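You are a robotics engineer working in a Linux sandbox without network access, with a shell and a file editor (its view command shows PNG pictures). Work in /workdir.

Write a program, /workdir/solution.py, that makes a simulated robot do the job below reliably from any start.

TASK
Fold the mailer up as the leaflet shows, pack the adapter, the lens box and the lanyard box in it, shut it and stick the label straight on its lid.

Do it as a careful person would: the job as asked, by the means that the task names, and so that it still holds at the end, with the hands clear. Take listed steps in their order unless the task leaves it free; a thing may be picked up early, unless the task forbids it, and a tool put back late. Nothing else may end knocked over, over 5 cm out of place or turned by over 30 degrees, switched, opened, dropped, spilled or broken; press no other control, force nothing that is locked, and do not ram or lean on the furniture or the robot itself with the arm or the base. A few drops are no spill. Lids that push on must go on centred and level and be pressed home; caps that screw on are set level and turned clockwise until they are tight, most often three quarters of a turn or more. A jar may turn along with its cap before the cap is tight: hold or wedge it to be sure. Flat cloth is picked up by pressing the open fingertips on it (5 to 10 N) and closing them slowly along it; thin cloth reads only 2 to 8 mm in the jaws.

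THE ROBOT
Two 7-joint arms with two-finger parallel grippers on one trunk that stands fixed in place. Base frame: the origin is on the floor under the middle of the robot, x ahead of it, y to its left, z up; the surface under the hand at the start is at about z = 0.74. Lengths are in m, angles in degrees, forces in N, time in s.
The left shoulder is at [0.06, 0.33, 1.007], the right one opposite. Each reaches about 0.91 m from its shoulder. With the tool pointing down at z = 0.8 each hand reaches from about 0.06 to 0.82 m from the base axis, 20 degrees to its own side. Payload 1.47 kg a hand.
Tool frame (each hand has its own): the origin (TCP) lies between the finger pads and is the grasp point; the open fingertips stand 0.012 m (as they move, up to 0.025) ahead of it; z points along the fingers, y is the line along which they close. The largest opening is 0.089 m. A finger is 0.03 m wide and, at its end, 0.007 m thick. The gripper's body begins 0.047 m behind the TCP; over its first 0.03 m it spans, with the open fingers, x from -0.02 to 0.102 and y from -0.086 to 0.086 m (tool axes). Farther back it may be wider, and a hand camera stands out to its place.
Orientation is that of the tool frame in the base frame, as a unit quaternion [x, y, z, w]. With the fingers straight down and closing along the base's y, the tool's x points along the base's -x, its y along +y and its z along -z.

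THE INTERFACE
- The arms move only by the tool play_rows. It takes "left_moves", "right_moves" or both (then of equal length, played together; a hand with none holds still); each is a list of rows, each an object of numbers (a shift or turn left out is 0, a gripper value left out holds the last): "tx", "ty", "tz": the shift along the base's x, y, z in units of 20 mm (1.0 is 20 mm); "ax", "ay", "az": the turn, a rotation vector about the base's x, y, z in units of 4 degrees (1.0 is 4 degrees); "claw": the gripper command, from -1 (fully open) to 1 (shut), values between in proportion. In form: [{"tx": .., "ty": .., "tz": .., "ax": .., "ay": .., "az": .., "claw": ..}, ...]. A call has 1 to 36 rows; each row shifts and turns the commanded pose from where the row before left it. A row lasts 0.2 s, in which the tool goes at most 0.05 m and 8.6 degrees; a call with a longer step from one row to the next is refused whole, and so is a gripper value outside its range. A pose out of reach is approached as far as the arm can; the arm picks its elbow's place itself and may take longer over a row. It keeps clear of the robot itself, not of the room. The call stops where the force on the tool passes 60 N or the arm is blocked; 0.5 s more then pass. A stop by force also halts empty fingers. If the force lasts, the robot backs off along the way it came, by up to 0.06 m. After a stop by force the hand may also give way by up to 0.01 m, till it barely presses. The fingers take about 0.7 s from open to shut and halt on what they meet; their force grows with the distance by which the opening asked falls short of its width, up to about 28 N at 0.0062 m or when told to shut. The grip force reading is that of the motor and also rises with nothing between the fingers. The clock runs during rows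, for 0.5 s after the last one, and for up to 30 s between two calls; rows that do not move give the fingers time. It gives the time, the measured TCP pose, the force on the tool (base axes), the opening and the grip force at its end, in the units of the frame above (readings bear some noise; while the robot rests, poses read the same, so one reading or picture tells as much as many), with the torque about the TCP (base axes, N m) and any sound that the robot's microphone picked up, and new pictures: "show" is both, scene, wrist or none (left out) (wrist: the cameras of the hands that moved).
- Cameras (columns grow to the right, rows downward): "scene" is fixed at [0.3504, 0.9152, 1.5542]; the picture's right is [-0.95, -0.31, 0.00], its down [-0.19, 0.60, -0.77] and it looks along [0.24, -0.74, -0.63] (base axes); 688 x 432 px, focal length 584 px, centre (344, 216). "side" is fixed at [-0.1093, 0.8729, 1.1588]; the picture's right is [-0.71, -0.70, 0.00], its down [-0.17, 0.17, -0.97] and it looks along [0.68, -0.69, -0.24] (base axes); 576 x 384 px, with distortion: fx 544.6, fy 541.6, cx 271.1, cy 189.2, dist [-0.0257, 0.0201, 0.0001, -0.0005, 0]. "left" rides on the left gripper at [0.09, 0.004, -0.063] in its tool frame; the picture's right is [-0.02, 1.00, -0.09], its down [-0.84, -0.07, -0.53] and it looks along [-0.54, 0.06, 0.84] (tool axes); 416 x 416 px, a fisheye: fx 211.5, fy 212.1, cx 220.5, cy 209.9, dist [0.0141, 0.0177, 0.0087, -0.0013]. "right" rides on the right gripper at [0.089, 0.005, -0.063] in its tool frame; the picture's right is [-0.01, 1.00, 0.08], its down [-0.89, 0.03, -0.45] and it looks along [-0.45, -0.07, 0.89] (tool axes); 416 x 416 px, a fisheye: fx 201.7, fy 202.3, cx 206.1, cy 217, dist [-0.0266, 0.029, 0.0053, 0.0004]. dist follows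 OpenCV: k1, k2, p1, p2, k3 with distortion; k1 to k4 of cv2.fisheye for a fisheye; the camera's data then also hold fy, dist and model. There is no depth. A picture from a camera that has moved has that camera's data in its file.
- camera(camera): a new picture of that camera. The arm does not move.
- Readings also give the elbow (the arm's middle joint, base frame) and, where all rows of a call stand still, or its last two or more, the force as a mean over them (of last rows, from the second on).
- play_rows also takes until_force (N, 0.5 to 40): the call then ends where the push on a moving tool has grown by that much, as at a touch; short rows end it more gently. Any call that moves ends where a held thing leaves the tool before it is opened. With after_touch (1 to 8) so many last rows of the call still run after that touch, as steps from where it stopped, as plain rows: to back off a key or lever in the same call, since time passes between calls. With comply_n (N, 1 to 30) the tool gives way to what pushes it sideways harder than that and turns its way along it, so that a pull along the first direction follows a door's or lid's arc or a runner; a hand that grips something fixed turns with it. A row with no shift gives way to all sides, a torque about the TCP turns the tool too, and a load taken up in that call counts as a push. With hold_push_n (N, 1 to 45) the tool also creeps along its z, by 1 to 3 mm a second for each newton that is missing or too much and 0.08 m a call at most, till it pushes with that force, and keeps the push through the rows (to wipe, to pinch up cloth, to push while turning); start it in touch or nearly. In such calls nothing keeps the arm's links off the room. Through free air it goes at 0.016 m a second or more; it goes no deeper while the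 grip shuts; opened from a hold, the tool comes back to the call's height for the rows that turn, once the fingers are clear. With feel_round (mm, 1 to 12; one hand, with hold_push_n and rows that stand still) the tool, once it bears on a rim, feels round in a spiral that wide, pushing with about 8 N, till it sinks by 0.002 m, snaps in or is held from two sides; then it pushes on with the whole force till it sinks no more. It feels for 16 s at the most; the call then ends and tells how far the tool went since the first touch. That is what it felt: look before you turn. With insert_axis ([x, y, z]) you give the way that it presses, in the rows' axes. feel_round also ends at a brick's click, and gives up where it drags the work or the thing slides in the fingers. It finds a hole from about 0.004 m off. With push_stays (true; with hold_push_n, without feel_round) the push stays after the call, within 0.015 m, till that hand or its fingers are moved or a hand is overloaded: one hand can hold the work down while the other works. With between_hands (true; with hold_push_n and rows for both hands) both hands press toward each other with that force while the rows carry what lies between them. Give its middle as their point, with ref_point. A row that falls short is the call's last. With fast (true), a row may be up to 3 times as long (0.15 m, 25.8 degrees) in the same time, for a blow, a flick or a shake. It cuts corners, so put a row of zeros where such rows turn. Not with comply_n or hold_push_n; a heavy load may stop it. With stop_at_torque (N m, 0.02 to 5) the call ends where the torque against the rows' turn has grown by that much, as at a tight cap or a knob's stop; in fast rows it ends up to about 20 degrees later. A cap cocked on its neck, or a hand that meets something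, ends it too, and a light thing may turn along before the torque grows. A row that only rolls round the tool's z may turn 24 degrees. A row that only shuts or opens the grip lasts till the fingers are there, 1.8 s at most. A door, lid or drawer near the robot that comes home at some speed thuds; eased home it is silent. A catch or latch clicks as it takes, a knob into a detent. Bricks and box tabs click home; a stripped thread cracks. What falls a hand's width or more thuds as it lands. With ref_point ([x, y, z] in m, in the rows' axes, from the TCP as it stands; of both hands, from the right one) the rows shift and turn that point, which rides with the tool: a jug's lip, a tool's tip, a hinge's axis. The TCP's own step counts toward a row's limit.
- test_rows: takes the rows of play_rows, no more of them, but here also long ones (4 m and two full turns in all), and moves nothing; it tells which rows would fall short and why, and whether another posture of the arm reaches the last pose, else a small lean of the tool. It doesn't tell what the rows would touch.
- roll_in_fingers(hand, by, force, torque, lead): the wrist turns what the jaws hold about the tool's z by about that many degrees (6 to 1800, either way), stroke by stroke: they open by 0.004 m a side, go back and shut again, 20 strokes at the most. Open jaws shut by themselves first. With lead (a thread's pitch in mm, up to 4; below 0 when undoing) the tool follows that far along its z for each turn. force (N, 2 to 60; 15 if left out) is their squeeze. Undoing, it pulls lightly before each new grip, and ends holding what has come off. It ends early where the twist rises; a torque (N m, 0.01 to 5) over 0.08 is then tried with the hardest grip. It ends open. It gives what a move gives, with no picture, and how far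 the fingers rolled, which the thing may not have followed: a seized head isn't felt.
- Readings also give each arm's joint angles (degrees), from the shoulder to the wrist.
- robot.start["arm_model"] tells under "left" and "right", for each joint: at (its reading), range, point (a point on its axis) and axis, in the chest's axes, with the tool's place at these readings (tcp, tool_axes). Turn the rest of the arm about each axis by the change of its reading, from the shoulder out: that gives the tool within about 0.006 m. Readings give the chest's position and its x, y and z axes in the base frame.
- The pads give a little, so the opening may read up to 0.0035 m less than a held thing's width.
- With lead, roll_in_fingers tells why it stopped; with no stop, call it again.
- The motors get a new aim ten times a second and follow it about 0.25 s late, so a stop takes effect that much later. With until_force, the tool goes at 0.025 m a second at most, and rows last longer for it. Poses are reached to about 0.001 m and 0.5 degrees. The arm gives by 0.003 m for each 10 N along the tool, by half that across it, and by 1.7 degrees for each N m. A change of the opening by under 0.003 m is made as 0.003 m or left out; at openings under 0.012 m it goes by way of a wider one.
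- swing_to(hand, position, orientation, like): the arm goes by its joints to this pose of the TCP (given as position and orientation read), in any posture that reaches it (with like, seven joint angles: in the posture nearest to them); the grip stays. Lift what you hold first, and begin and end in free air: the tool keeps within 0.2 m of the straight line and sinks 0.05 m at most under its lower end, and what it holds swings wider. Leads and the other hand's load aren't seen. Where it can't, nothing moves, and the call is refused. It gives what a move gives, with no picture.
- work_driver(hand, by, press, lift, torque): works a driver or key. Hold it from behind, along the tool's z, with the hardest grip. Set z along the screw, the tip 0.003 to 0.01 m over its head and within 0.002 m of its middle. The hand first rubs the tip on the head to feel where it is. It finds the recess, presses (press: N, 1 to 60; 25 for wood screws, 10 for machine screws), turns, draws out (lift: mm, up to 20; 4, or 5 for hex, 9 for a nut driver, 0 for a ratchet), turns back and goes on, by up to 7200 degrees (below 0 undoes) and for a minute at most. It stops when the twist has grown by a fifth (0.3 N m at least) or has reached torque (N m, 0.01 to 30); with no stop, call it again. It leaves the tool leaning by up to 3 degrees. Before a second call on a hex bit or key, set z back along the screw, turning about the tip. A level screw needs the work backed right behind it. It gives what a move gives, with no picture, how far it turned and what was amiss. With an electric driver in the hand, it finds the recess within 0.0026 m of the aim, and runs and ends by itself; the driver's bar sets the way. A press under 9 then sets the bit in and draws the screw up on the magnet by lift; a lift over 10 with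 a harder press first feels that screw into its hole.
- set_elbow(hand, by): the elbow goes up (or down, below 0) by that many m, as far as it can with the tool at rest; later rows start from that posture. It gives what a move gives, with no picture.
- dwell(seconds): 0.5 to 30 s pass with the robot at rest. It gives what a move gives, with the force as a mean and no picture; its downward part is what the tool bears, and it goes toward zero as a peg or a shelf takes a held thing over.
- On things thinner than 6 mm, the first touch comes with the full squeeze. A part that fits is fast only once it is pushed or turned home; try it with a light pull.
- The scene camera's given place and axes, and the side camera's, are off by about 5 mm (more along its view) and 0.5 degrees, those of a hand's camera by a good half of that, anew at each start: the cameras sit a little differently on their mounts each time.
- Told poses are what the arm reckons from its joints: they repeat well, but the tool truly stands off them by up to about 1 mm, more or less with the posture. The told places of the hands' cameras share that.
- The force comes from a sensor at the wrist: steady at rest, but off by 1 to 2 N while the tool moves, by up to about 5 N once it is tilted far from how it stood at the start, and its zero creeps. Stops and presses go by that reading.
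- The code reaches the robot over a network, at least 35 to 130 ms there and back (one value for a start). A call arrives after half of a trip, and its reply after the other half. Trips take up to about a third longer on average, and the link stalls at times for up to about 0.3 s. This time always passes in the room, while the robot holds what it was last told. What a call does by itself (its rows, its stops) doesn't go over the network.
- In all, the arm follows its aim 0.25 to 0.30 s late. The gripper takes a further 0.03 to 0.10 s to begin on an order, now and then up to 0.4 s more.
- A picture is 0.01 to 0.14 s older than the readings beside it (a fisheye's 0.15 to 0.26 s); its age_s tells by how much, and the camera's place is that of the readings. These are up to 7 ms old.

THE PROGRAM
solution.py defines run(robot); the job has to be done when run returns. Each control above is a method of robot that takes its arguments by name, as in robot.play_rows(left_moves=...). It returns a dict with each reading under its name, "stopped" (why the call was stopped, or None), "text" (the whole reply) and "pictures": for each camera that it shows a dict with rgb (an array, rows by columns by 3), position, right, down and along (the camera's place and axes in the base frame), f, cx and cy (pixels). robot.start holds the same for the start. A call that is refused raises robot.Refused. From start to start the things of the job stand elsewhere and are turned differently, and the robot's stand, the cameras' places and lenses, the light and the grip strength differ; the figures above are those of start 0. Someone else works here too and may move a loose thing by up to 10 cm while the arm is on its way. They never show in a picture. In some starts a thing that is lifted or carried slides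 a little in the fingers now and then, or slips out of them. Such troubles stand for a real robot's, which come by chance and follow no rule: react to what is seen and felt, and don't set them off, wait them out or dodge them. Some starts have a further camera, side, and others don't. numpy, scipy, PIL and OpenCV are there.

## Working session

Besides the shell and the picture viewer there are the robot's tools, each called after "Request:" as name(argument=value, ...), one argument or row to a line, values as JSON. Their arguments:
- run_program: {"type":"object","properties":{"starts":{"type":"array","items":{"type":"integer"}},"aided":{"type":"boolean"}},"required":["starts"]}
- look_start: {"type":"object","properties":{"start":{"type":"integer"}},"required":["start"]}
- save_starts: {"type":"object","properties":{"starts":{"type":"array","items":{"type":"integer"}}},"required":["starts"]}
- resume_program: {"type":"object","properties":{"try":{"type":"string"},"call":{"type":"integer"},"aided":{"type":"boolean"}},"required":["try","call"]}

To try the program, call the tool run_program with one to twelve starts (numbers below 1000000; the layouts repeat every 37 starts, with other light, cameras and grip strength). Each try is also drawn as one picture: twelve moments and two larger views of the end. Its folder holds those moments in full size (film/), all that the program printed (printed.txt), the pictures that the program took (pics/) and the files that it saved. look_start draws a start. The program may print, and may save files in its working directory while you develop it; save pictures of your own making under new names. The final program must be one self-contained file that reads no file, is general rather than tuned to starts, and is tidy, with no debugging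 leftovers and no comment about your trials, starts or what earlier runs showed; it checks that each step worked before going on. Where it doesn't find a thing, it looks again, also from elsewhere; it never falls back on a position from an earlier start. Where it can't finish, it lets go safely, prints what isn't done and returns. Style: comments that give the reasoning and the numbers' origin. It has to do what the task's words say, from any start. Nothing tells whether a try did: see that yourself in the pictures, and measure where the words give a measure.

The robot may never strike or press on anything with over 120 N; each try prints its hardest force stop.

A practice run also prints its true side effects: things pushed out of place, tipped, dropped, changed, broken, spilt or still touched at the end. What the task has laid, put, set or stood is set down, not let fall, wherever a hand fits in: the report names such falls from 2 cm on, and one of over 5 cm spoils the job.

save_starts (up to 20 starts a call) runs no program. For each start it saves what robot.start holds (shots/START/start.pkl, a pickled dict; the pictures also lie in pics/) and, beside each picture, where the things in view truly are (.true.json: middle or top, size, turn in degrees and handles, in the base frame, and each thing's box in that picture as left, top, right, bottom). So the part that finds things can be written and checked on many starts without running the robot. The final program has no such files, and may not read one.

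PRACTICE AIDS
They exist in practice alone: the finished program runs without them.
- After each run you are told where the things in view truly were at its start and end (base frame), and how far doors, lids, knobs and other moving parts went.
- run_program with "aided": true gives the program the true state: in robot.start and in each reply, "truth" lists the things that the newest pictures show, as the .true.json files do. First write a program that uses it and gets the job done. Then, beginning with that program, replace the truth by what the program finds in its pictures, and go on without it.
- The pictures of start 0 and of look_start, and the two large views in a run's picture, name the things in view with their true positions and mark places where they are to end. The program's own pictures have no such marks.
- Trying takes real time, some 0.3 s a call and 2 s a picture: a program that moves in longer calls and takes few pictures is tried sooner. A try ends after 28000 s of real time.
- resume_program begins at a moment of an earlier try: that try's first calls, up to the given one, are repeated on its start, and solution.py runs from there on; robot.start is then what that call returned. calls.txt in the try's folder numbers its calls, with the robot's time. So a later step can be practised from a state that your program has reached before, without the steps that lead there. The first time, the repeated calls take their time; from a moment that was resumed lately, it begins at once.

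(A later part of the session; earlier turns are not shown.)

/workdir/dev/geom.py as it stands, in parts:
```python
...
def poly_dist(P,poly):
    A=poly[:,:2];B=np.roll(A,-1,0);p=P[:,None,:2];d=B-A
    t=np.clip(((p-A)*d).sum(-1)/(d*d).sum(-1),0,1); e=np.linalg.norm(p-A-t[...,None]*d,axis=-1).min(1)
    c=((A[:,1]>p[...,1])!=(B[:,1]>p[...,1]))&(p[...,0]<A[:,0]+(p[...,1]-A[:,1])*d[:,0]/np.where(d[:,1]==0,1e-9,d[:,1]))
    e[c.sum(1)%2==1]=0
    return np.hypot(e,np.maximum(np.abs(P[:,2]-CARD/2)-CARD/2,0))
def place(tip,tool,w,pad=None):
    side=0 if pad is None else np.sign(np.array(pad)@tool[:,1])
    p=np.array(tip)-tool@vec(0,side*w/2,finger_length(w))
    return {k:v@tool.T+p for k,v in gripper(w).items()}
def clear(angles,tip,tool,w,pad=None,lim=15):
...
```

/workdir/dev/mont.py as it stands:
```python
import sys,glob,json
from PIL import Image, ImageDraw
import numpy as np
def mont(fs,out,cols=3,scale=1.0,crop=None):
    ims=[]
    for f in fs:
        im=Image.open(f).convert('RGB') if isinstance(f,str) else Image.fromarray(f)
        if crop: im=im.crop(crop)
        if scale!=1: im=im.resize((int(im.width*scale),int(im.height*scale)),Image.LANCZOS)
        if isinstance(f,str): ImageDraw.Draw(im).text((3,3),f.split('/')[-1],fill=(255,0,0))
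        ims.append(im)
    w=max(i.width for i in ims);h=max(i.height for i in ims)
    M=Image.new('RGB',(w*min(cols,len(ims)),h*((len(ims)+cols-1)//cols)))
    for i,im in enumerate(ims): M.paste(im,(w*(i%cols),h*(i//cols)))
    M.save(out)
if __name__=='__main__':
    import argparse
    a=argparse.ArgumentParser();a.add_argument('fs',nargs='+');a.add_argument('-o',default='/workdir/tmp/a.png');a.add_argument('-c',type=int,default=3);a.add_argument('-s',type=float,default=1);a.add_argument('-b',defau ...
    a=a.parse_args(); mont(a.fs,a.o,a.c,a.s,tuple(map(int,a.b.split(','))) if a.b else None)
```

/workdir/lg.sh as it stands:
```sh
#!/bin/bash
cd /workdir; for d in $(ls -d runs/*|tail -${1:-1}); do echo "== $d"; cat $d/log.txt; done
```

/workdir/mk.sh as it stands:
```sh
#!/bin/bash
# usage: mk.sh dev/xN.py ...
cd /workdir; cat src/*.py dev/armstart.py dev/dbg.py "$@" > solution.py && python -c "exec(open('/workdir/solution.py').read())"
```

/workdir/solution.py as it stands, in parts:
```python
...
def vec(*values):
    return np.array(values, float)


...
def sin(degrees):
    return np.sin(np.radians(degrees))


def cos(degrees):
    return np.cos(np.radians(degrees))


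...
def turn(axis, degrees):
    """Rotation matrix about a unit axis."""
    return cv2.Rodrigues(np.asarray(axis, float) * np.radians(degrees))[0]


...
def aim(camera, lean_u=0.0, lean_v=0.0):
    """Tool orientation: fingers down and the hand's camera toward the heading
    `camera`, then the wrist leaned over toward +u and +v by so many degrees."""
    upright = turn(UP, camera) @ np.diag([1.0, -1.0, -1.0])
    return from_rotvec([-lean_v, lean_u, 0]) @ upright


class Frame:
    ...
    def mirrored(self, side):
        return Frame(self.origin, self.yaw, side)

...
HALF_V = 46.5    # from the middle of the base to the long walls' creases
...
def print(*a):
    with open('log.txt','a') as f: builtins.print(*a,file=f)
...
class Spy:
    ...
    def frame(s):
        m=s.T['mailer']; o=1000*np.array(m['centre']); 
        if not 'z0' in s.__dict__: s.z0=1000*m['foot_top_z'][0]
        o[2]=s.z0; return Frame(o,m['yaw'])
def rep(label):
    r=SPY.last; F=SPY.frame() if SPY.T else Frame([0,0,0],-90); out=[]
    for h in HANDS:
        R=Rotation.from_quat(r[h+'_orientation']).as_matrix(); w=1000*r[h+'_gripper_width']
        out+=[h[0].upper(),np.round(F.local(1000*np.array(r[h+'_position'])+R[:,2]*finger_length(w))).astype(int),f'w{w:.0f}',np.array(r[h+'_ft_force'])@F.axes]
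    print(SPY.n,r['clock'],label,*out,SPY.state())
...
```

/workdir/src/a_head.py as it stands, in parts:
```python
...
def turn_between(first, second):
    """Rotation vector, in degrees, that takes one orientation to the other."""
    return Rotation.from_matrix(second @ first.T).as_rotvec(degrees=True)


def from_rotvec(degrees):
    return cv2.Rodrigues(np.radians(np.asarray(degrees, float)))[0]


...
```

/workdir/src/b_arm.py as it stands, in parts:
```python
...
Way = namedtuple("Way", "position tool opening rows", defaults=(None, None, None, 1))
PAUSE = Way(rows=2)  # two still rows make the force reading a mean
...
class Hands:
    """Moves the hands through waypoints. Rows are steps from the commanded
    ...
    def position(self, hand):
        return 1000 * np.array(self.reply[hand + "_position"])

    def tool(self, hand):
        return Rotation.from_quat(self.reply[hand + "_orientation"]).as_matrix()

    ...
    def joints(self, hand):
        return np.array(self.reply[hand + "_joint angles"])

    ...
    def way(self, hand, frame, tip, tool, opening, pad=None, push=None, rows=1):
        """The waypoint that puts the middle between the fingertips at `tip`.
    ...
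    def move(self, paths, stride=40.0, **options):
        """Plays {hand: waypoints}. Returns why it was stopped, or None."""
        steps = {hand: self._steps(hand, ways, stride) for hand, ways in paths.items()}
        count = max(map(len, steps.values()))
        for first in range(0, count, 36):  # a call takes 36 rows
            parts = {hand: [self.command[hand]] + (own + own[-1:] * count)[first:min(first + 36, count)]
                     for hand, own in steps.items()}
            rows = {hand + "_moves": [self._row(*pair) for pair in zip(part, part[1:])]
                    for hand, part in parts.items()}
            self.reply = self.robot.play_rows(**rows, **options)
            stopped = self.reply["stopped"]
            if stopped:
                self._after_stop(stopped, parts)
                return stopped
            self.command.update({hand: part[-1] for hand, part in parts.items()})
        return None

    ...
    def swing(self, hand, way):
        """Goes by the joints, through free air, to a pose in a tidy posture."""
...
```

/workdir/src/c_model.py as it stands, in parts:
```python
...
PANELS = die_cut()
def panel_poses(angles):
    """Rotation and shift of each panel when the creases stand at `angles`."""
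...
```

```bash
cd /workdir && ./lg.sh | sed 's/L \[-[5-7].*w89 \[[^]]*\] R/R/'
```

```text
== runs/014_start0
3 8.3 press 88.8 12 R [122  -2   3] w89 [ 1.1 -4.  13.1] M[0.585, -0.047, 0.741] y-89.0 t0 
4 9.9   drag -15 R [123  -4   2] w90 [-0.1  3.3  7.8] M[0.578, -0.047, 0.741] y-90.0 t0 
5 11.5   drag -30 R [123  -8   2] w90 [-0.2  2.9  7.2] M[0.566, -0.047, 0.741] y-90.0 t0 
6 13.1   drag -45 R [124 -10   2] w90 [-0.1  3.   7.4] M[0.556, -0.047, 0.741] y-91.0 t0 
8 16.9 press 88.8 12 R [123  -2   2] w89 [ 1.2 -2.7 12.2] M[0.554, -0.047, 0.741] y-91.0 t0 
9 19.7   drag 45 R [124   0   2] w90 [-0.2 -5.3 12.5] M[0.594, -0.045, 0.741] y-90.0 t0 
11 23.5 press 88.8 25 R [124  -3   2] w89 [ 1.8 -5.8 25.7] M[0.594, -0.045, 0.741] y-90.0 t0 
12 26.3   drag -45 R [123 -12   1] w90 [ 0.4  6.9 17.3] M[0.567, -0.045, 0.741] y-91.0 t0 
14 31.0 press 70 12 R [123  -4   2] w73 [-0.1  0.   9.8] M[0.563, -0.045, 0.741] y-90.0 t0 RWT=1
  [15] STOP stopped in row 6 (right hand): the held thing left the tool; the commanded pose is now the measured one
15 33.0   drag 45 R [123   1   3] w70 [ 0.1 -0.9  3.2] M[0.568, -0.045, 0.741] y-90.0 t0 RWT=1
17 36.8 press 70 12 R [123  -2   3] w71 [ 1.6 -3.2 14.4] M[0.568, -0.045, 0.741] y-90.0 t0 RWT=1
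18 41.8   drag -45 R [123  -9   2] w71 [0.1 3.7 9.7] M[0.536, -0.045, 0.741] y-90.0 t0 RWT=1
  [19] STOP stopped in row 3 (right hand): the held thing left the tool; the commanded pose is now the measured one
20 45.9 press 75 12 R [123  -2   3] w76 [ 1.2 -3.  13.3] M[0.533, -0.045, 0.741] y-90.0 t0 RWT=1
21 48.9   drag 0 R [123   1   2] w76 [-1.1 -5.4 14.5] M[0.53, -0.044, 0.741] y-71.0 t0 RWT=1
  [22] STOP stopped in row 3 (right hand): the held thing left the tool; the commanded pose is now the measured one
23 52.6 press 75 25 R [122  -3   2] w78 [ 0.  -4.8 24.6] M[0.531, -0.044, 0.741] y-71.0 t0 RWT=1
24 56.2   drag 0 R [123  -8   1] w77 [-1.9  6.1 16.5] M[0.536, -0.042, 0.741] y-88.0 t0 RWT=1
  [25] STOP stopped in row 3 (right hand): the held thing left the tool; the commanded pose is now the measured one
26 59.8 press 0 12 R [122  -2   2] w0 [ 1.2 -4.  14.3] M[0.532, -0.043, 0.741] y-89.0 t0 RWT=1
27 62.8   drag -25 R [122  -3   2] w0 [ 0.2  3.9 10.5] M[0.513, -0.043, 0.741] y-89.0 t0 RWT=1
31 73.0 slide out L [-34  29   8] w0 [-1.  -1.7 38.8] R [145  -1   2] w70 [-5.6 -0.5  9.6] M[0.51, -0.043, 0.741] y-89.0 t0 
32 75.6 slide in L [-34  29   8] w0 [-1.2 -2.  38.9] R [119  -1   1] w71 [ 4.4 -0.6  7.9] M[0.51, -0.043, 0.741] y-89.0 t0 
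34 81.0 slide out L [-34  29   8] w0 [-0.8 -2.1 38.8] R [145   0   6] w70 [-6.4 -0.6  9.6] M[0.51, -0.043, 0.741] y-89.0 t0 
35 83.5 slide in L [-34  29   8] w0 [-1.  -2.  38.9] R [118   0   5] w71 [4.6 0.2 7. ] M[0.51, -0.043, 0.741] y-89.0 t0 
37 88.7 slide out L [-34  29   8] w0 [-0.9 -1.6 38.5] R [145  -1   3] w0 [-6.4 -1.6 10.2] M[0.51, -0.043, 0.741] y-89.0 t0 
38 91.3 slide in L [-34  29   8] w0 [-1.  -1.8 38.8] R [121   0   2] w0 [ 6.3 -1.1 10.4] M[0.51, -0.043, 0.741] y-89.0 t0 
40 97.3 under L [-34  29   8] w0 [-1.  -1.7 39.1] R [  37 -104  -32] w0 [-0.2 -0.6 -0.1] M[0.51, -0.043, 0.741] y-89.0 t0 
41 100.5 148 0s L [-35  30   8] w0 [-0.8 -0.8 38.2] R [ 34 -23  22] w0 [  3.6 -11.4  11.1] M[0.51, -0.044, 0.741] y-89.0 t0 F=141 LFE=-12 RFE=-12
42 102.7 60 0s L [-35  30   8] w0 [-0.8 -1.4 38.6] R [ 35 -80  27] w0 [ 0.3 -0.4 -0.3] M[0.51, -0.044, 0.741] y-89.0 t0 F=72
44 110.4 148 5s L [-35  29   8] w0 [-0.8 -0.4 37.9] R [ 34 -22  23] w0 [  3.3 -11.2  14.7] M[0.511, -0.044, 0.741] y-89.0 t0 F=141 LFE=-14 RFE=-14
45 112.6 60 5s L [-35  29   8] w0 [-1.  -1.  38.4] R [ 35 -81  27] w0 [-0.  -0.3 -0.1] M[0.511, -0.044, 0.741] y-89.0 t0 F=83
47 125.4 148 10s L [-34  29   8] w0 [-0.7 -0.4 37.5] R [ 35 -22  22] w0 [  3.  -11.3  12.9] M[0.511, -0.043, 0.741] y-89.0 t0 F=141 LFE=-13 RFE=-13
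48 127.6 60 10s L [-34  29   8] w0 [-1.  -0.9 38.2] R [ 36 -81  27] w0 [ 0.1 -0.7 -0.2] M[0.511, -0.043, 0.741] y-89.0 t0 F=84
50 150.4 148 20s L [-34  29   8] w0 [-0.4  0.1 37.4] R [ 35 -23  22] w0 [  2.3 -10.3  12.1] M[0.512, -0.043, 0.741] y-89.0 t0 F=141 LFE=-13 RFE=-13
51 152.7 60 20s L [-34  29   8] w0 [-0.7 -0.3 37.8] R [ 35 -83  28] w0 [-0.  -0.3  0. ] M[0.512, -0.043, 0.741] y-89.0 t0 F=84
53 185.4 148 30s L [-34  29   8] w0 [-0.6  1.  37.1] R [ 36 -22  22] w0 [ 2.4 -8.8 12.1] M[0.512, -0.043, 0.741] y-89.0 t0 F=141 LFE=-12 RFE=-12
54 187.6 60 30s L [-34  29   8] w0 [-0.7  0.3 37.8] R [ 36 -82  27] w0 [-0.4 -0.5  0. ] M[0.512, -0.043, 0.741] y-89.0 t0 F=84
55 218.1 30 s free L [-34  29   8] w0 [-0.8  0.4 37.9] R [ 36 -82  27] w0 [-0.4 -0.6  0. ] M[0.512, -0.043, 0.741] y-89.0 t0 F=84
```

```bash
cd /workdir
python - <<'EOF'
import re
p='/workdir/src/b_arm.py'; s=open(p).read()
s=s.replace('''        count = max(map(len, steps.values()))
        for first in range(0, count, 36):  # a call takes 36 rows
''','''        count = max(map(len, steps.values()))
        for first in range(0, count, 36):  # a call takes 36 rows
''')
open(p,'w').write(s)
EOF
cat > dev/xh.py <<'EOF'
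def begin(robot):
    global SPY,H
    SPY=Spy(robot); H=Hands(SPY)
    if 'mailer' not in SPY.T:
        for c in ('scene','left','right'):
            SPY.camera(camera=c)
            if 'mailer' in SPY.T: break
    SPY.z0=740.0
    F=SPY.frame(); return F,F.mirrored(-1)
def sync(h): H.command[h]=Way(H.position(h),H.tool(h),H.command[h].opening)
def dwell(t): H.reply=SPY.dwell(seconds=t)
def arc(a,b,st=10): return np.linspace(a,b,int(abs(a-b)/st)+2)[1:]
EOF
cat > dev/x3.py <<'EOF'
def run(robot):
    F,L=begin(robot); h='right'; g='left'
    H.move({g:[Way(H.position(g)+[0,0,45],rows=3),PAUSE]}); sync(g)
    TH=aim(0,25,0); TC=aim(180,55,0)
    def pinch(t,w=0,lift=0,**k):
        Q=turn((1,0,0),t); return H.way(g,L,vec(45,-HALF_V,1.4+lift)+Q@vec(0,0,24),Q@TH,w,**k)
    def crank(a,u=55): return H.way(h,F,(u,HALF_V+162*cos(a)+8*sin(a),max(17,162*sin(a)-(33*cos(a) if a<90 else 13*cos(a)))),TC,0)
    H.move({g:[pinch(4,30,50),pinch(4,30,0,rows=3),pinch(4,0),PAUSE],h:[H.way(h,F,(60,-110,110),H.tool(h)@np.eye(3) if 0 else aim(90,0,-40),0),H.way(h,F,(170,60,110),aim(180,40,0),0)]},show='wrist'); rep('pinched')
    print(H.joints(h))
    for t in (15,25):
        H.move({g:[pinch(t,0,2,rows=3),PAUSE]},show='scene'); rep(t); print(SPY.T.get('mailer lid',{}).get('centre'))
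    H.move({h:[H.way(h,F,(150,208,60),TC,0),crank(0,120),crank(0),PAUSE]},show='both'); rep('under'); print(H.joints(h))
    H.move({g:[pinch(4,0,0,rows=4),pinch(4,30),pinch(4,30,50)],h:[crank(22)]}); rep('down')
    H.move({g:[pinch(4,30,50),H.way(g,L,(45,0,75),TH,0),H.way(g,L,(45,10,25),TH,0),H.way(g,L,(45,10,9),TH,0,rows=2),H.way(g,L,(45,10,9),TH,0,push=(0,0,-30),rows=4),PAUSE]},show='wrist'); rep('hold')
    H.move({h:[crank(a) for a in arc(22,75)]+[PAUSE]},show='both'); rep(75)
    H.move({g:[H.way(g,L,(45,10,15),TH,0,rows=3),H.way(g,L,(175,0,20),TH,0),H.way(g,L,(175,0,9),TH,0,push=(0,0,-30),rows=4),PAUSE]},show='wrist'); rep('hold')
    H.move({h:[crank(a) for a in arc(75,140)]+[PAUSE]},show='both'); rep(140)
    dwell(4); rep('4s')
    H.move({h:[crank(a) for a in arc(140,70,15)]+[crank(70,150),PAUSE]},show='both'); rep(70)
    H.move({g:[H.way(g,L,(175,0,20),TH,0,rows=3),H.way(g,L,(175,0,90),TH,0)]},show='both'); rep('end')
EOF
./mk.sh dev/xh.py dev/x3.py
```

```text
(no output)
```

Request:
resume_program(
  try="014_start0",
  call=48,
  aided=true,
)

```text
start 0: the program ran to its end; ended at 162 s after 13 calls; force stops 0; side effects: none; picture: runs/015_start0/film.png
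truly, at the start (base frame, m): mailer middle [0.585, -0.047, 0.741], turned -89.0 degrees; adapter middle [0.747, 0.438, 0.756], turned 23.0 degrees; mailer inside top [0.589, -0.047, 0.743], turned -89.0 degrees; lens box middle [0.664, 0.383, 0.754], turned 123.0 degrees; lanyard box middle [0.58, 0.317, 0.752], turned 15.0 degrees; label middle [0.601, -0.356, 0.815], turned -122.0 degrees; mailer front wall middle [0.509, -0.048, 0.741], turned to 0.0 degrees (shut 90.0, open 0.0); mailer right outer wall middle [0.586, -0.169, 0.741], turned to -0.0 degrees (shut 90.0, open 0.0); mailer right front ear middle [0.512, -0.158, 0.741], turned to -0.0 degrees (shut 90.0, open 0.0); mailer back wall middle [0.66, -0.045, 0.741], turned to -0.0 degrees (shut 90.0, open 0.0); mailer right wall top middle [0.587, -0.201, 0.741], turned to -0.0 degrees (shut 90.0, open 0.0); mailer right back ear middle [0.66, -0.155, 0.741], turned to 0.0 degrees (shut 90.0, open 0.0); mailer right inner wall middle [0.587, -0.233, 0.741], turned to -0.0 degrees (shut 90.0, open 0.0); mailer left front ear middle [0.509, 0.062, 0.741], turned to -0.0 degrees (shut 90.0, open 0.0); mailer left outer wall middle [0.583, 0.076, 0.741], turned to -0.0 degrees (shut 90.0, open 0.0); mailer lid middle [0.734, -0.044, 0.741], turned to -0.0 degrees (shut 90.0, open 0.0)
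truly, at the end (base frame, m): mailer middle [0.513, -0.037, 0.741], turned -89.0 degrees; adapter middle [0.747, 0.438, 0.756], turned 23.0 degrees; mailer inside top [0.517, -0.037, 0.743], turned -89.0 degrees; lens box middle [0.664, 0.383, 0.754], turned 123.0 degrees; lanyard box middle [0.58, 0.317, 0.752], turned 15.0 degrees; label middle [0.601, -0.356, 0.815], turned -122.0 degrees; mailer left inner wall middle [0.51, 0.15, 0.741], turned to 0.2 degrees (shut 90.0, open 0.0); mailer left wall top middle [0.511, 0.118, 0.741], turned to -0.2 degrees (shut 90.0, open 0.0); mailer left front ear middle [0.461, 0.073, 0.768], turned to -0.7 degrees (shut 90.0, open 0.0); mailer left outer wall middle [0.511, 0.086, 0.741], turned to 0.0 degrees (shut 90.0, open 0.0); mailer left back ear middle [0.585, 0.075, 0.741], turned to 0.4 degrees (shut 90.0, open 0.0); mailer right back ear middle [0.589, -0.145, 0.741], turned to 0.3 degrees (shut 90.0, open 0.0); mailer right lid wing middle [0.664, -0.137, 0.741], turned to 0.3 degrees (shut 90.0, open 0.0); mailer right inner wall middle [0.516, -0.223, 0.742], turned to 0.1 degrees (shut 90.0, open 0.0); mailer right wall top middle [0.516, -0.191, 0.741], turned to 0.1 degrees (shut 90.0, open 0.0); mailer right outer wall middle [0.515, -0.159, 0.741], turned to 0.2 degrees (shut 90.0, open 0.0)
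truly, parts that move: mailer front wall turns from 90 (shut) to 0 (open) degrees: 0 at the start, 0 to 141.2 on the way, 82 at the end; mailer right outer wall turns from 90 (shut) to 0 (open) degrees: -0 at the start, -0 to 0.2 on the way, 0.2 at the end; mailer right front ear turns from 90 (shut) to 0 (open) degrees: -0 at the start, -13.5 to 0.1 on the way, -0.7 at the end; mailer back wall turns from 90 (shut) to 0 (open) degrees: -0 at the start, -0 to 0.2 on the way, 0 at the end; mailer right wall top turns from 90 (shut) to 0 (open) degrees: -0 at the start, -0.2 to 1.2 on the way, 0.1 at the end; mailer right back ear turns from 90 (shut) to 0 (open) degrees: 0 at the start, 0 to 0.3 on the way, 0.3 at the end; mailer right inner wall turns from 90 (shut) to 0 (open) degrees: -0 at the start, -0 to 0.2 on the way, 0.1 at the end; mailer left front ear turns from 90 (shut) to 0 (open) degrees: -0 at the start, -13.5 to -0 on the way, -0.7 at the end
```

```bash
cd /workdir && ./lg.sh
```

```text
== runs/015_start0
2 134.2 pinched L [-41 -48  25] w3 [-0.1 -0.4  0.1] R [173  61 110] w0 [ 0.3 -0.2  0. ] M[0.511, -0.039, 0.741] y-89.0 t0 F=86
[109.5 -79.7 -92.2 112.7 -47.   60.4 -60.4]
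3 135.8 15 L [-41 -53  27] w3 [-0.2 -0.4  0. ] R [173  60 110] w0 [ 0.5 -0.4  0.1] M[0.511, -0.039, 0.743] y-89.0 t0 F=74
[0.653, -0.035, 0.741]
4 137.4 25 L [-40 -57  26] w3 [-0.3 -0.3  0.1] R [174  59 110] w0 [ 0.3 -0.5 -0.2] M[0.512, -0.038, 0.743] y-89.0 t0 F=65
[0.653, -0.035, 0.741]
5 140.0 under L [-40 -57  26] w3 [-0.1 -0.4  0. ] R [ 59 209  17] w0 [ 0.4 -0.3  0. ] M[0.511, -0.038, 0.743] y-89.0 t0 F=65
[145.6 -97.8 -96.9  67.5 -40.5  57.8 -77.9]
6 142.4 down L [-39 -52  76] w30 [-0.  -0.4  0.3] R [ 60 197  29] w0 [ 0.4 -0.6  0.1] M[0.514, -0.037, 0.741] y-89.0 t0 F=82
7 145.6 hold L [-39   7   8] w0 [-2.5 -0.9 28.3] R [ 61 197  30] w0 [ 0.4 -0.6 -0.6] M[0.514, -0.037, 0.741] y-89.0 t0 F=82
8 147.8 75 L [-39   7   8] w0 [-2.7 -0.6 28.3] R [ 60  93 148] w0 [ 0.4 -0.4 -0.1] M[0.514, -0.037, 0.741] y-89.0 t0 F=82
9 151.0 hold L [-170   -4    8] w0 [-3.3 -3.7 29.1] R [ 61  94 148] w0 [ 0.4 -0.3 -0.4] M[0.513, -0.037, 0.741] y-89.0 t0 F=82
10 153.4 140 L [-170   -4    8] w0 [-3.1 -3.8 29.4] R [ 61 -75 114] w0 [ 0.3 -0.3 -0.1] M[0.513, -0.037, 0.741] y-89.0 t0 F=82
11 158.0 4s L [-170   -4    8] w0 [-3.3 -3.6 29.1] R [ 61 -75 114] w0 [ 0.4 -0.3  0. ] M[0.513, -0.037, 0.741] y-89.0 t0 F=82
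12 160.8 70 L [-170   -4    8] w0 [-3.2 -3.7 29. ] R [156 107 141] w0 [ 0.3 -0.5 -0.3] M[0.513, -0.037, 0.741] y-89.0 t0 F=82
13 162.4 end L [-169   -3   90] w0 [-0.3 -0.4  0.2] R [156 108 141] w0 [ 0.4 -0.5  0.1] M[0.513, -0.037, 0.741] y-89.0 t0 
```

View /workdir/runs/015_start0/film.png

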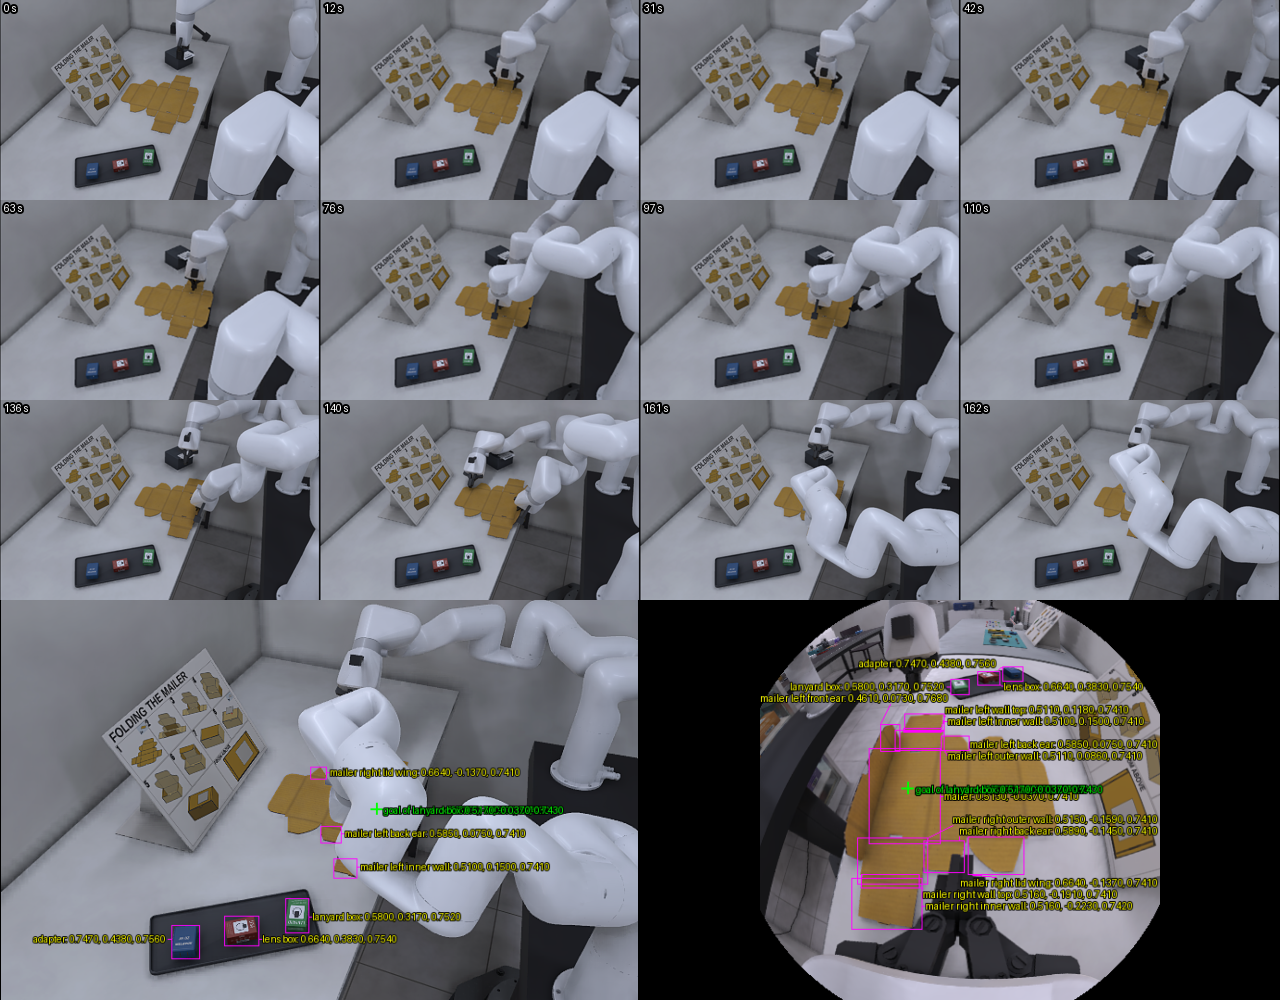

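```bash
cd /workdir && python - <<'EOF'
p='dev/x3.py'; s=open(p).read()
s=s.replace("Q=turn((1,0,0),t); return H.way(g,L,vec(45,-HALF_V,1.4+lift)+Q@vec(0,0,24),Q@TH,w,**k)",
"Q=turn((0,1,0),t-4); return H.way(g,L,vec(131,0,0)+Q@vec(45-131,-HALF_V-2,25+lift),Q@aim(0,15,-4),w,**k)")
s=s.replace("for t in (15,25):","for t in (16,):").replace("pinch(t,0,2,rows=3)","pinch(t,0,0,rows=5)")
s=s.replace("    print(H.joints(h))\n","    H.swing(h,H.command[h]); print(H.joints(h))\n")
open(p,'w').write(s)
EOF
./mk.sh dev/xh.py dev/x3.py
```

```text
(no output)
```

Request:
resume_program(
  try="014_start0",
  call=48,
  aided=true,
)

```text
start 0: the program ran to its end; ended at 165 s after 13 calls; force stops 0; side effects: none; picture: runs/016_start0/film.png
truly, at the start (base frame, m): mailer middle [0.585, -0.047, 0.741], turned -89.0 degrees; adapter middle [0.747, 0.438, 0.756], turned 23.0 degrees; mailer inside top [0.589, -0.047, 0.743], turned -89.0 degrees; lens box middle [0.664, 0.383, 0.754], turned 123.0 degrees; lanyard box middle [0.58, 0.317, 0.752], turned 15.0 degrees; label middle [0.601, -0.356, 0.815], turned -122.0 degrees; mailer front wall middle [0.509, -0.048, 0.741], turned to 0.0 degrees (shut 90.0, open 0.0); mailer right outer wall middle [0.586, -0.169, 0.741], turned to -0.0 degrees (shut 90.0, open 0.0); mailer right front ear middle [0.512, -0.158, 0.741], turned to -0.0 degrees (shut 90.0, open 0.0); mailer back wall middle [0.66, -0.045, 0.741], turned to -0.0 degrees (shut 90.0, open 0.0); mailer right wall top middle [0.587, -0.201, 0.741], turned to -0.0 degrees (shut 90.0, open 0.0); mailer right back ear middle [0.66, -0.155, 0.741], turned to 0.0 degrees (shut 90.0, open 0.0); mailer right inner wall middle [0.587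, -0.233, 0.741], turned to -0.0 degrees (shut 90.0, open 0.0); mailer left front ear middle [0.509, 0.062, 0.741], turned to -0.0 degrees (shut 90.0, open 0.0); mailer left outer wall middle [0.583, 0.076, 0.741], turned to -0.0 degrees (shut 90.0, open 0.0); mailer lid middle [0.734, -0.044, 0.741], turned to -0.0 degrees (shut 90.0, open 0.0)
truly, at the end (base frame, m): mailer middle [0.469, 0.029, 0.765], turned -114.0 degrees; adapter middle [0.747, 0.438, 0.756], turned 23.0 degrees; mailer inside top [0.473, 0.028, 0.764], turned -114.0 degrees; lens box middle [0.664, 0.383, 0.754], turned 123.0 degrees; lanyard box middle [0.58, 0.317, 0.752], turned 15.0 degrees; label middle [0.601, -0.356, 0.815], turned -122.0 degrees; mailer left front ear middle [0.485, 0.142, 0.814], turned to -1.5 degrees (shut 90.0, open 0.0); mailer left outer wall middle [0.518, 0.141, 0.765], turned to 0.0 degrees (shut 90.0, open 0.0); mailer left wall top middle [0.532, 0.171, 0.765], turned to 1.0 degrees (shut 90.0, open 0.0); mailer left inner wall middle [0.545, 0.199, 0.766], turned to 1.1 degrees (shut 90.0, open 0.0); mailer front wall middle [0.441, 0.042, 0.815], turned to 80.4 degrees (shut 90.0, open 0.0); mailer left back ear middle [0.575, 0.102, 0.742], turned to 1.3 degrees (shut 90.0, open 0.0); mailer back wall middle [0.532, 0.001, 0.742], turned to 30.0 degrees (shut 90.0, open 0.0); mailer right lid wing middle [0.557, -0.123, 0.742], turned to 0.1 degrees (shut 90.0, open 0.0); mailer left lid wing middle [0.641, 0.065, 0.742], turned to 1.2 degrees (shut 90.0, open 0.0); label feeder middle [0.646, -0.384, 0.777], turned -122.0 degrees
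truly, parts that move: mailer front wall turns from 90 (shut) to 0 (open) degrees: 0 at the start, 0 to 87.2 on the way, 80.4 at the end; mailer right outer wall turns from 90 (shut) to 0 (open) degrees: -0 at the start, -0 to -0 on the way, 0 at the end; mailer right front ear turns from 90 (shut) to 0 (open) degrees: -0 at the start, -0.7 to -0 on the way, -0.7 at the end; mailer back wall turns from 90 (shut) to 0 (open) degrees: -0 at the start, -0 to 73.8 on the way, 30 at the end; mailer right wall top turns from 90 (shut) to 0 (open) degrees: -0 at the start, -0 to 0.1 on the way, 0.1 at the end; mailer right back ear turns from 90 (shut) to 0 (open) degrees: 0 at the start, 0 to 0.1 on the way, 0.1 at the end; mailer right inner wall turns from 90 (shut) to 0 (open) degrees: -0 at the start, -0 to 0.1 on the way, 0.1 at the end; mailer left front ear turns from 90 (shut) to 0 (open) degrees: -0 at the start, -1.5 to -0 on the way, -1.5 at the end
```

```bash
cd /workdir && ./lg.sh
```

```text
== runs/016_start0
2 134.2 pinched L [-42 -48  25] w3 [ 0.1 -0.6  1. ] R [174  58 110] w0 [ 0.3 -0.1  0. ] M[0.511, -0.039, 0.741] y-88.0 t0 F=86
[  -4.3   20.6    1.4  112.7   46.6   60.5 -122.9]
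4 139.3 16 L [-45 -49  44] w3 [0.4 0.2 3.4] R [177  59 110] w0 [ 0.3 -0.5 -0.1] M[0.512, -0.036, 0.769] y-89.0 t12 F=86 LBE=1 LOW=3 LWT=6
[0.653, -0.035, 0.741]
5 141.9 under L [-45 -48  41] w3 [-5.9 -3.9  3. ] R [ 83 209  19] w0 [7.1 4.2 1. ] M[0.511, -0.029, 0.764] y-87.0 t10 F=87 LBE=1 LOW=3 LWT=6 RLW=9
[  -2.7   62.8    9.8   65.7   53.2   64.  -119.3]
6 144.2 down L [-37 -49  75] w30 [-0.  -0.7  0.3] R [ 73 196  30] w0 [ 0.3 -0.5 -0.2] M[0.512, -0.032, 0.75] y-87.0 t11 B=2 F=84 LBE=1 LWT=1 lid=2 RLW=-1
7 147.4 hold L [-33  10   8] w0 [-0.6  1.1 28.1] R [ 73 194  30] w0 [ 0.9 -0.8 -1.9] M[0.514, -0.031, 0.741] y-87.0 t0 B=14 F=84 LBE=1 LWT=1 lid=9
8 149.6 75 L [-33  10   8] w0 [-0.8  1.1 28. ] R [ 70  90 149] w0 [-0.2  0.8  0.1] M[0.514, -0.031, 0.741] y-87.0 t0 B=74 F=84 LBE=1 LLW=1 LWT=1 lid=10
9 152.8 hold L [-105  -19    8] w0 [ 2.8 -4.7 31.3] R [ 47 181 148] w0 [ 0.6  0.4 -0.1] M[0.472, 0.032, 0.742] y-119.0 t1 B=49 F=81 LBE=1 LFE=-1 LIW=1 LWT=1 lid=3
10 155.2 140 L [-105  -19    8] w0 [ 2.3 -4.6 31.1] R [131  35 114] w0 [ 0.3 -0.2 -0.2] M[0.472, 0.032, 0.741] y-119.0 t0 F=81 LBE=1 LFE=-1 LIW=1 LWT=1
11 159.7 4s L [-105  -19    8] w0 [ 2.7 -4.8 31.4] R [131  35 114] w0 [ 0.3 -0.2 -0.2] M[0.472, 0.032, 0.741] y-119.0 t0 F=81 LBE=1 LFE=-1 LIW=1 LWT=1
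12 163.3 70 L [-105  -19    8] w0 [ 2.7 -4.7 31.1] R [122 240 140] w0 [ 0.2 -0.5 -0.1] M[0.472, 0.032, 0.741] y-119.0 t0 B=30 F=81 LBE=1 LFE=-1 LIW=1 LLW=1 LWT=1 tuck=1
13 164.9 end L [-111   -7   89] w0 [-0.3 -0.7  0.4] R [138 231 140] w0 [ 0.3 -0.5 -0.4] M[0.469, 0.029, 0.765] y-114.0 t30 B=30 F=80 LBE=1 LFE=-2 LIW=1 LLW=1 LWT=1
```

```bash
cd /workdir && cat > dev/x3.py <<'EOF'
def run(robot):
    F,L=begin(robot); h='right'; g='left'
    H.move({g:[Way(H.position(g)+[0,0,45],rows=3),PAUSE]},show='scene'); sync(g); F=SPY.frame(); L=F.mirrored(-1)
    TH=aim(0,25,0); TC=aim(180,55,0)
    def pinch(t,w=0,lift=0,**k):
        Q=turn((0,1,0),t); return H.way(g,L,vec(131,0,0)+Q@vec(45-131,-HALF_V-2,25+lift),Q@aim(0,15,-4),w,**k)
    def crank(a,u=58): return H.way(h,F,(u,HALF_V+168*cos(a)+10*sin(a),max(17,168*sin(a)-(33*cos(a) if a<90 else 13*cos(a)))),TC,0)
    H.move({g:[pinch(0,30,50),pinch(0,30,0,rows=3),pinch(0,0),PAUSE,pinch(14,rows=5)],h:[H.way(h,F,(60,-110,110),aim(90,0,-40),0),H.way(h,F,(170,60,130),aim(180,40,0),0)]},show='wrist'); rep('pinched')
    H.swing(h,H.way(h,F,(160,215,110),TC,0)); print(H.joints(h))
    H.move({h:[crank(0,120),crank(0,62),PAUSE]},show='both'); rep('under'); print(H.joints(h))
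    H.move({g:[pinch(0,0,0,rows=4),pinch(0,30),pinch(0,30,50)]},show='wrist'); rep('down')
    H.move({g:[H.way(g,L,(45,-8,75),TH,0),H.way(g,L,(45,-8,35),TH,0),H.way(g,L,(45,-8,9),TH,0,rows=3),H.way(g,L,(45,-8,9),TH,0,push=(0,0,-25),rows=3),PAUSE]},show='wrist'); rep('hold')
    H.move({h:[crank(a) for a in arc(15,100)]+[Way(rows=12)]},show='both'); rep(100)
    H.move({h:[crank(a) for a in arc(100,45,15)]}); rep(45)
    H.move({g:[H.way(g,L,(45,-8,15),TH,0,rows=3),H.way(g,L,(175,0,25),TH,0),H.way(g,L,(175,0,9),TH,0,rows=2),H.way(g,L,(175,0,9),TH,0,push=(0,0,-30),rows=4),PAUSE]},show='wrist'); rep('hold')
    H.move({h:[crank(a) for a in arc(45,145)]+[PAUSE]},show='both'); rep(145)
    dwell(4); rep('4s')
    H.move({h:[crank(a) for a in arc(145,70,15)]+[crank(70,150),PAUSE]},show='both'); rep(70)
    H.move({g:[H.way(g,L,(175,0,20),TH,0,rows=3),H.way(g,L,(175,0,90),TH,0)]},show='both'); rep('end')
EOF
./mk.sh dev/xh.py dev/x3.py
```

```text
(no output)
```

Request:
resume_program(
  try="014_start0",
  call=48,
  aided=true,
)

```text
start 0: the program ran to its end; ended at 171 s after 13 calls; force stops 0; side effects: none; picture: runs/017_start0/film.png
truly, at the start (base frame, m): mailer middle [0.585, -0.047, 0.741], turned -89.0 degrees; adapter middle [0.747, 0.438, 0.756], turned 23.0 degrees; mailer inside top [0.589, -0.047, 0.743], turned -89.0 degrees; lens box middle [0.664, 0.383, 0.754], turned 123.0 degrees; lanyard box middle [0.58, 0.317, 0.752], turned 15.0 degrees; label middle [0.601, -0.356, 0.815], turned -122.0 degrees; mailer front wall middle [0.509, -0.048, 0.741], turned to 0.0 degrees (shut 90.0, open 0.0); mailer right outer wall middle [0.586, -0.169, 0.741], turned to -0.0 degrees (shut 90.0, open 0.0); mailer right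 front ear middle [0.512, -0.158, 0.741], turned to -0.0 degrees (shut 90.0, open 0.0); mailer back wall middle [0.66, -0.045, 0.741], turned to -0.0 degrees (shut 90.0, open 0.0); mailer right wall top middle [0.587, -0.201, 0.741], turned to -0.0 degrees (shut 90.0, open 0.0); mailer right back ear middle [0.66, -0.155, 0.741], turned to 0.0 degrees (shut 90.0, open 0.0); mailer right inner wall middle [0.587, -0.233, 0.741], turned to -0.0 degrees (shut 90.0, open 0.0); mailer left front ear middle [0.509, 0.062, 0.741], turned to -0.0 degrees (shut 90.0, open 0.0); mailer left outer wall middle [0.583, 0.076, 0.741], turned to -0.0 degrees (shut 90.0, open 0.0); mailer lid middle [0.734, -0.044, 0.741], turned to -0.0 degrees (shut 90.0, open 0.0)
truly, at the end (base frame, m): mailer middle [0.493, -0.034, 0.741], turned -92.0 degrees; adapter middle [0.747, 0.438, 0.756], turned 23.0 degrees; mailer inside top [0.497, -0.035, 0.743], turned -92.0 degrees; lens box middle [0.664, 0.383, 0.754], turned 123.0 degrees; lanyard box middle [0.58, 0.317, 0.752], turned 15.0 degrees; label middle [0.601, -0.356, 0.815], turned -122.0 degrees; mailer left lid wing middle [0.565, 0.066, 0.841], turned to -1.4 degrees (shut 90.0, open 0.0); mailer left inner wall middle [0.498, 0.152, 0.741], turned to 0.2 degrees (shut 90.0, open 0.0); mailer right lid wing middle [0.552, -0.138, 0.843], turned to 16.8 degrees (shut 90.0, open 0.0); mailer left wall top middle [0.497, 0.12, 0.741], turned to -0.2 degrees (shut 90.0, open 0.0); mailer left front ear middle [0.445, 0.077, 0.768], turned to -0.6 degrees (shut 90.0, open 0.0); mailer left back ear middle [0.549, 0.074, 0.768], turned to -1.3 degrees (shut 90.0, open 0.0); mailer left outer wall middle [0.496, 0.088, 0.741],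 turned to 0.0 degrees (shut 90.0, open 0.0); mailer right back ear middle [0.543, -0.146, 0.768], turned to -1.3 degrees (shut 90.0, open 0.0); mailer tuck flap middle [0.575, -0.037, 0.911], turned to 1.5 degrees (shut 90.0, open 0.0); mailer lid middle [0.561, -0.036, 0.842], turned to 1.3 degrees (shut 90.0, open 0.0)
truly, parts that move: mailer front wall turns from 90 (shut) to 0 (open) degrees: 0 at the start, 0 to 86.4 on the way, 81.3 at the end; mailer right outer wall turns from 90 (shut) to 0 (open) degrees: -0 at the start, -0 to -0 on the way, 0 at the end; mailer right front ear turns from 90 (shut) to 0 (open) degrees: -0 at the start, -0.7 to -0 on the way, -0.7 at the end; mailer back wall turns from 90 (shut) to 0 (open) degrees: -0 at the start, -0.1 to 85.8 on the way, 43.1 at the end; mailer right wall top turns from 90 (shut) to 0 (open) degrees: -0 at the start, -0 to 0.1 on the way, 0.1 at the end; mailer right back ear turns from 90 (shut) to 0 (open) degrees: 0 at the start, -1.3 to 0.1 on the way, -1.3 at the end; mailer right inner wall turns from 90 (shut) to 0 (open) degrees: -0 at the start, -0 to 0.1 on the way, 0.1 at the end; mailer left front ear turns from 90 (shut) to 0 (open) degrees: -0 at the start, -0.7 to -0 on the way, -0.6 at the end
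```

```bash
cd /workdir && ./lg.sh; tail -3 runs/017_start0/calls.txt
```

```text
== runs/017_start0
2 132.8 pinched L [-50 -49  47] w3 [-0.4 -0.1  3. ] R [173  60 129] w0 [ 0.4 -0.3 -0.1] M[0.504, -0.035, 0.774] y-88.0 t14 F=86 LBE=1 LOW=3 LWT=8
[  -6.5   55.     0.5   63.8   55.1   79.9 -118.2]
4 141.9 under L [-49 -48  46] w3 [-1.  -1.1  3.6] R [ 72 213  18] w0 [ 1.7  0.7 -0.2] M[0.503, -0.033, 0.773] y-87.0 t13 F=86 LBE=1 LOW=3 LWT=7 RLW=2
[   0.5   63.1    4.9   64.8   57.4   66.9 -120.7]
5 144.3 down L [-43 -46  76] w30 [ 0.1 -0.2  0.3] R [ 72 213  17] w0 [ 0.2 -0.4 -0.4] M[0.502, -0.036, 0.755] y-86.0 t16 B=1 F=84 LBE=1 LOW=1 LWT=1 RLW=2
6 147.1 hold L [-40  -6   8] w0 [ 1.9  2.1 23.5] R [ 73 211  17] w0 [ 0.8 -0.6 -1.5] M[0.504, -0.035, 0.741] y-86.0 t0 B=12 F=84 LBE=1 LIW=1 LWT=1 lid=6 RLW=36
7 151.9 100 L [-41  -4   8] w0 [-0.3 -5.5 26. ] R [ 60  41 169] w0 [1.3 3.2 0.9] M[0.494, -0.037, 0.741] y-92.0 t0 B=86 F=81 LBE=1 LLW=-2 LWT=1 lid=15 RLW=17 tuck=8
8 154.1 45 L [-41  -4   8] w0 [ 0.2 -4.4 26.7] R [ 50 186  96] w0 [3.1 0.5 1. ] M[0.494, -0.037, 0.741] y-92.0 t0 B=43 F=81 LBE=1 LIW=1 LWT=1 lid=1 RLW=17 tuck=2
9 157.7 hold L [-171   -4    8] w0 [-2. -3. 29.] R [ 50 185  96] w0 [ 0.3 -0.5 -0.2] M[0.494, -0.035, 0.741] y-92.0 t0 LBE=1 LLW=-1 lid=1 RLW=17 tuck=2
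10 161.7 145 L [-171   -3    8] w0 [-0.8 -1.7 28.7] R [ 68 -73 107] w0 [ 2.6 -0.8  1.7] M[0.494, -0.035, 0.741] y-92.0 t0 LBE=-2 LLW=-1 lid=11 RLW=17 tuck=2
11 166.3 4s L [-171   -3    8] w0 [-0.8 -1.8 28.6] R [ 68 -73 107] w0 [ 2.6 -0.9  1.7] M[0.494, -0.035, 0.741] y-92.0 t0 LBE=-2 LLW=-1 lid=10 RLW=17 tuck=2
12 169.1 70 L [-171   -3    8] w0 [-1.  -1.8 28.7] R [145 133 146] w0 [ 0.3 -0.5 -0.1] M[0.494, -0.035, 0.741] y-92.0 t0 F=81 LBE=-1 LLW=-1 RBE=-1 RLW=17 tuck=2
13 170.7 end L [-170   -3   90] w0 [ 0.1 -0.7  0.7] R [146 134 146] w0 [ 0.4 -0.5  0. ] M[0.493, -0.034, 0.741] y-92.0 t0 LBE=-1 LLW=-1 lid=1 RBE=-1 RLW=17 tuck=2
59 166.3 s dwell
60 169.1 s play_rows
61 170.7 s play_rows
```

```bash
cd /workdir && cat >> dev/geom.py <<'EOF'
def pdist(angles,name,G):
    R,t=panel_poses(angles)[name]; Q=(np.vstack(list(G.values()))-t)@R; Q=Q[np.abs(Q[:,2])<10]
    return poly_dist(Q,PANELS[name].outline).min() if len(Q) else 9
def sweep(angles,name,wps,step=1,n=8,lim=8):
    "pushes panel `name` along the waypoints (tip,tool,w)"
    angles=dict(angles); last=wps[0]
    for wp in wps:
        for t in np.linspace(0,1,n+1)[1:]:
            tip=np.array(last[0])*(1-t)+np.array(wp[0])*t; tool=from_rotvec(t*turn_between(last[1],wp[1]))@last[1]; w=last[2]*(1-t)+wp[2]*t
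            G=place(tip,tool,w); k=0
            while pdist(angles,name,G)<0.4 and k<60: angles[name]=angles.get(name,0)+step; k+=1
        last=wp; print(wp[0],name,angles.get(name,0),'|',clear(angles,*wp,lim=lim))
    return angles
EOF
cat > tmp/t.py <<'EOF'
exec(open('/workdir/dev/geom.py').read())
A={'front':87,'back':80}
T0=aim(180,40,0);T1=aim(180,35,-20)
sweep(A,'right back ear',[((160,70,24),T0,0),((126,70,24),T0,0),((126,35,24),T0,0),((116,20,24),aim(180,38,-10),0),((95,14,24),T1,0),((78,18,24),T1,0),((72,28,24),T1,0),((72,0,24),T1,0)])
A['right back ear']=80
T2=aim(180,35,0)
sweep(A,'right front ear',[((126,-70,24),T2,0),((126,-35,24),T2,0),((116,-20,24),T2,0),((95,-14,24),T2,0),((78,-16,24),T2,0),((72,-24,24),T2,0),((72,0,24),T2,0)])
EOF
python tmp/t.py; python dev/mont.py $(ls runs/017_start0/pics/*.png | tail -4) -c 2
```

```text
(160, 70, 24) right back ear 0 | 
(126, 70, 24) right back ear 0 | finger-/right back ear 2
(126, 35, 24) right back ear 47 | finger-/right back ear 1, finger+/right back ear 5
(116, 20, 24) right back ear 73 | finger-/right back ear 1, finger+/right back ear 3
(95, 14, 24) right back ear 105 | finger+/right back ear 1, finger-/right back ear 2, link-/right front ear 8
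(78, 18, 24) right back ear 132 | link-/right front ear 0, finger+/right back ear 1, body/right front ear 1, finger-/right back ear 4
(72, 28, 24) right back ear 150 | finger+/right back ear 1, link+/right wing 3, body/right wing 5, finger-/right back ear 5, link-/right front ear 7, body/right front ear 7
(72, 0, 24) right back ear 150 | link-/right front ear 0, body/right front ear 4, link-/front 6
(126, -70, 24) right front ear 0 | finger+/right front ear 7
(126, -35, 24) right front ear 44 | finger+/right front ear 1, finger-/right front ear 6
(116, -20, 24) right front ear 72 | finger+/right front ear 1, finger-/right front ear 3
(95, -14, 24) right front ear 109 | finger-/right front ear 1, finger+/right front ear 3
(78, -16, 24) right front ear 137 | finger-/right front ear 1, finger+/right front ear 6
(72, -24, 24) right front ear 157 | finger-/right front ear 0
(72, 0, 24) right front ear 157 | finger+/right back ear 0, link+/right back ear 5, link+/right wing 7, body/right wing 8
```

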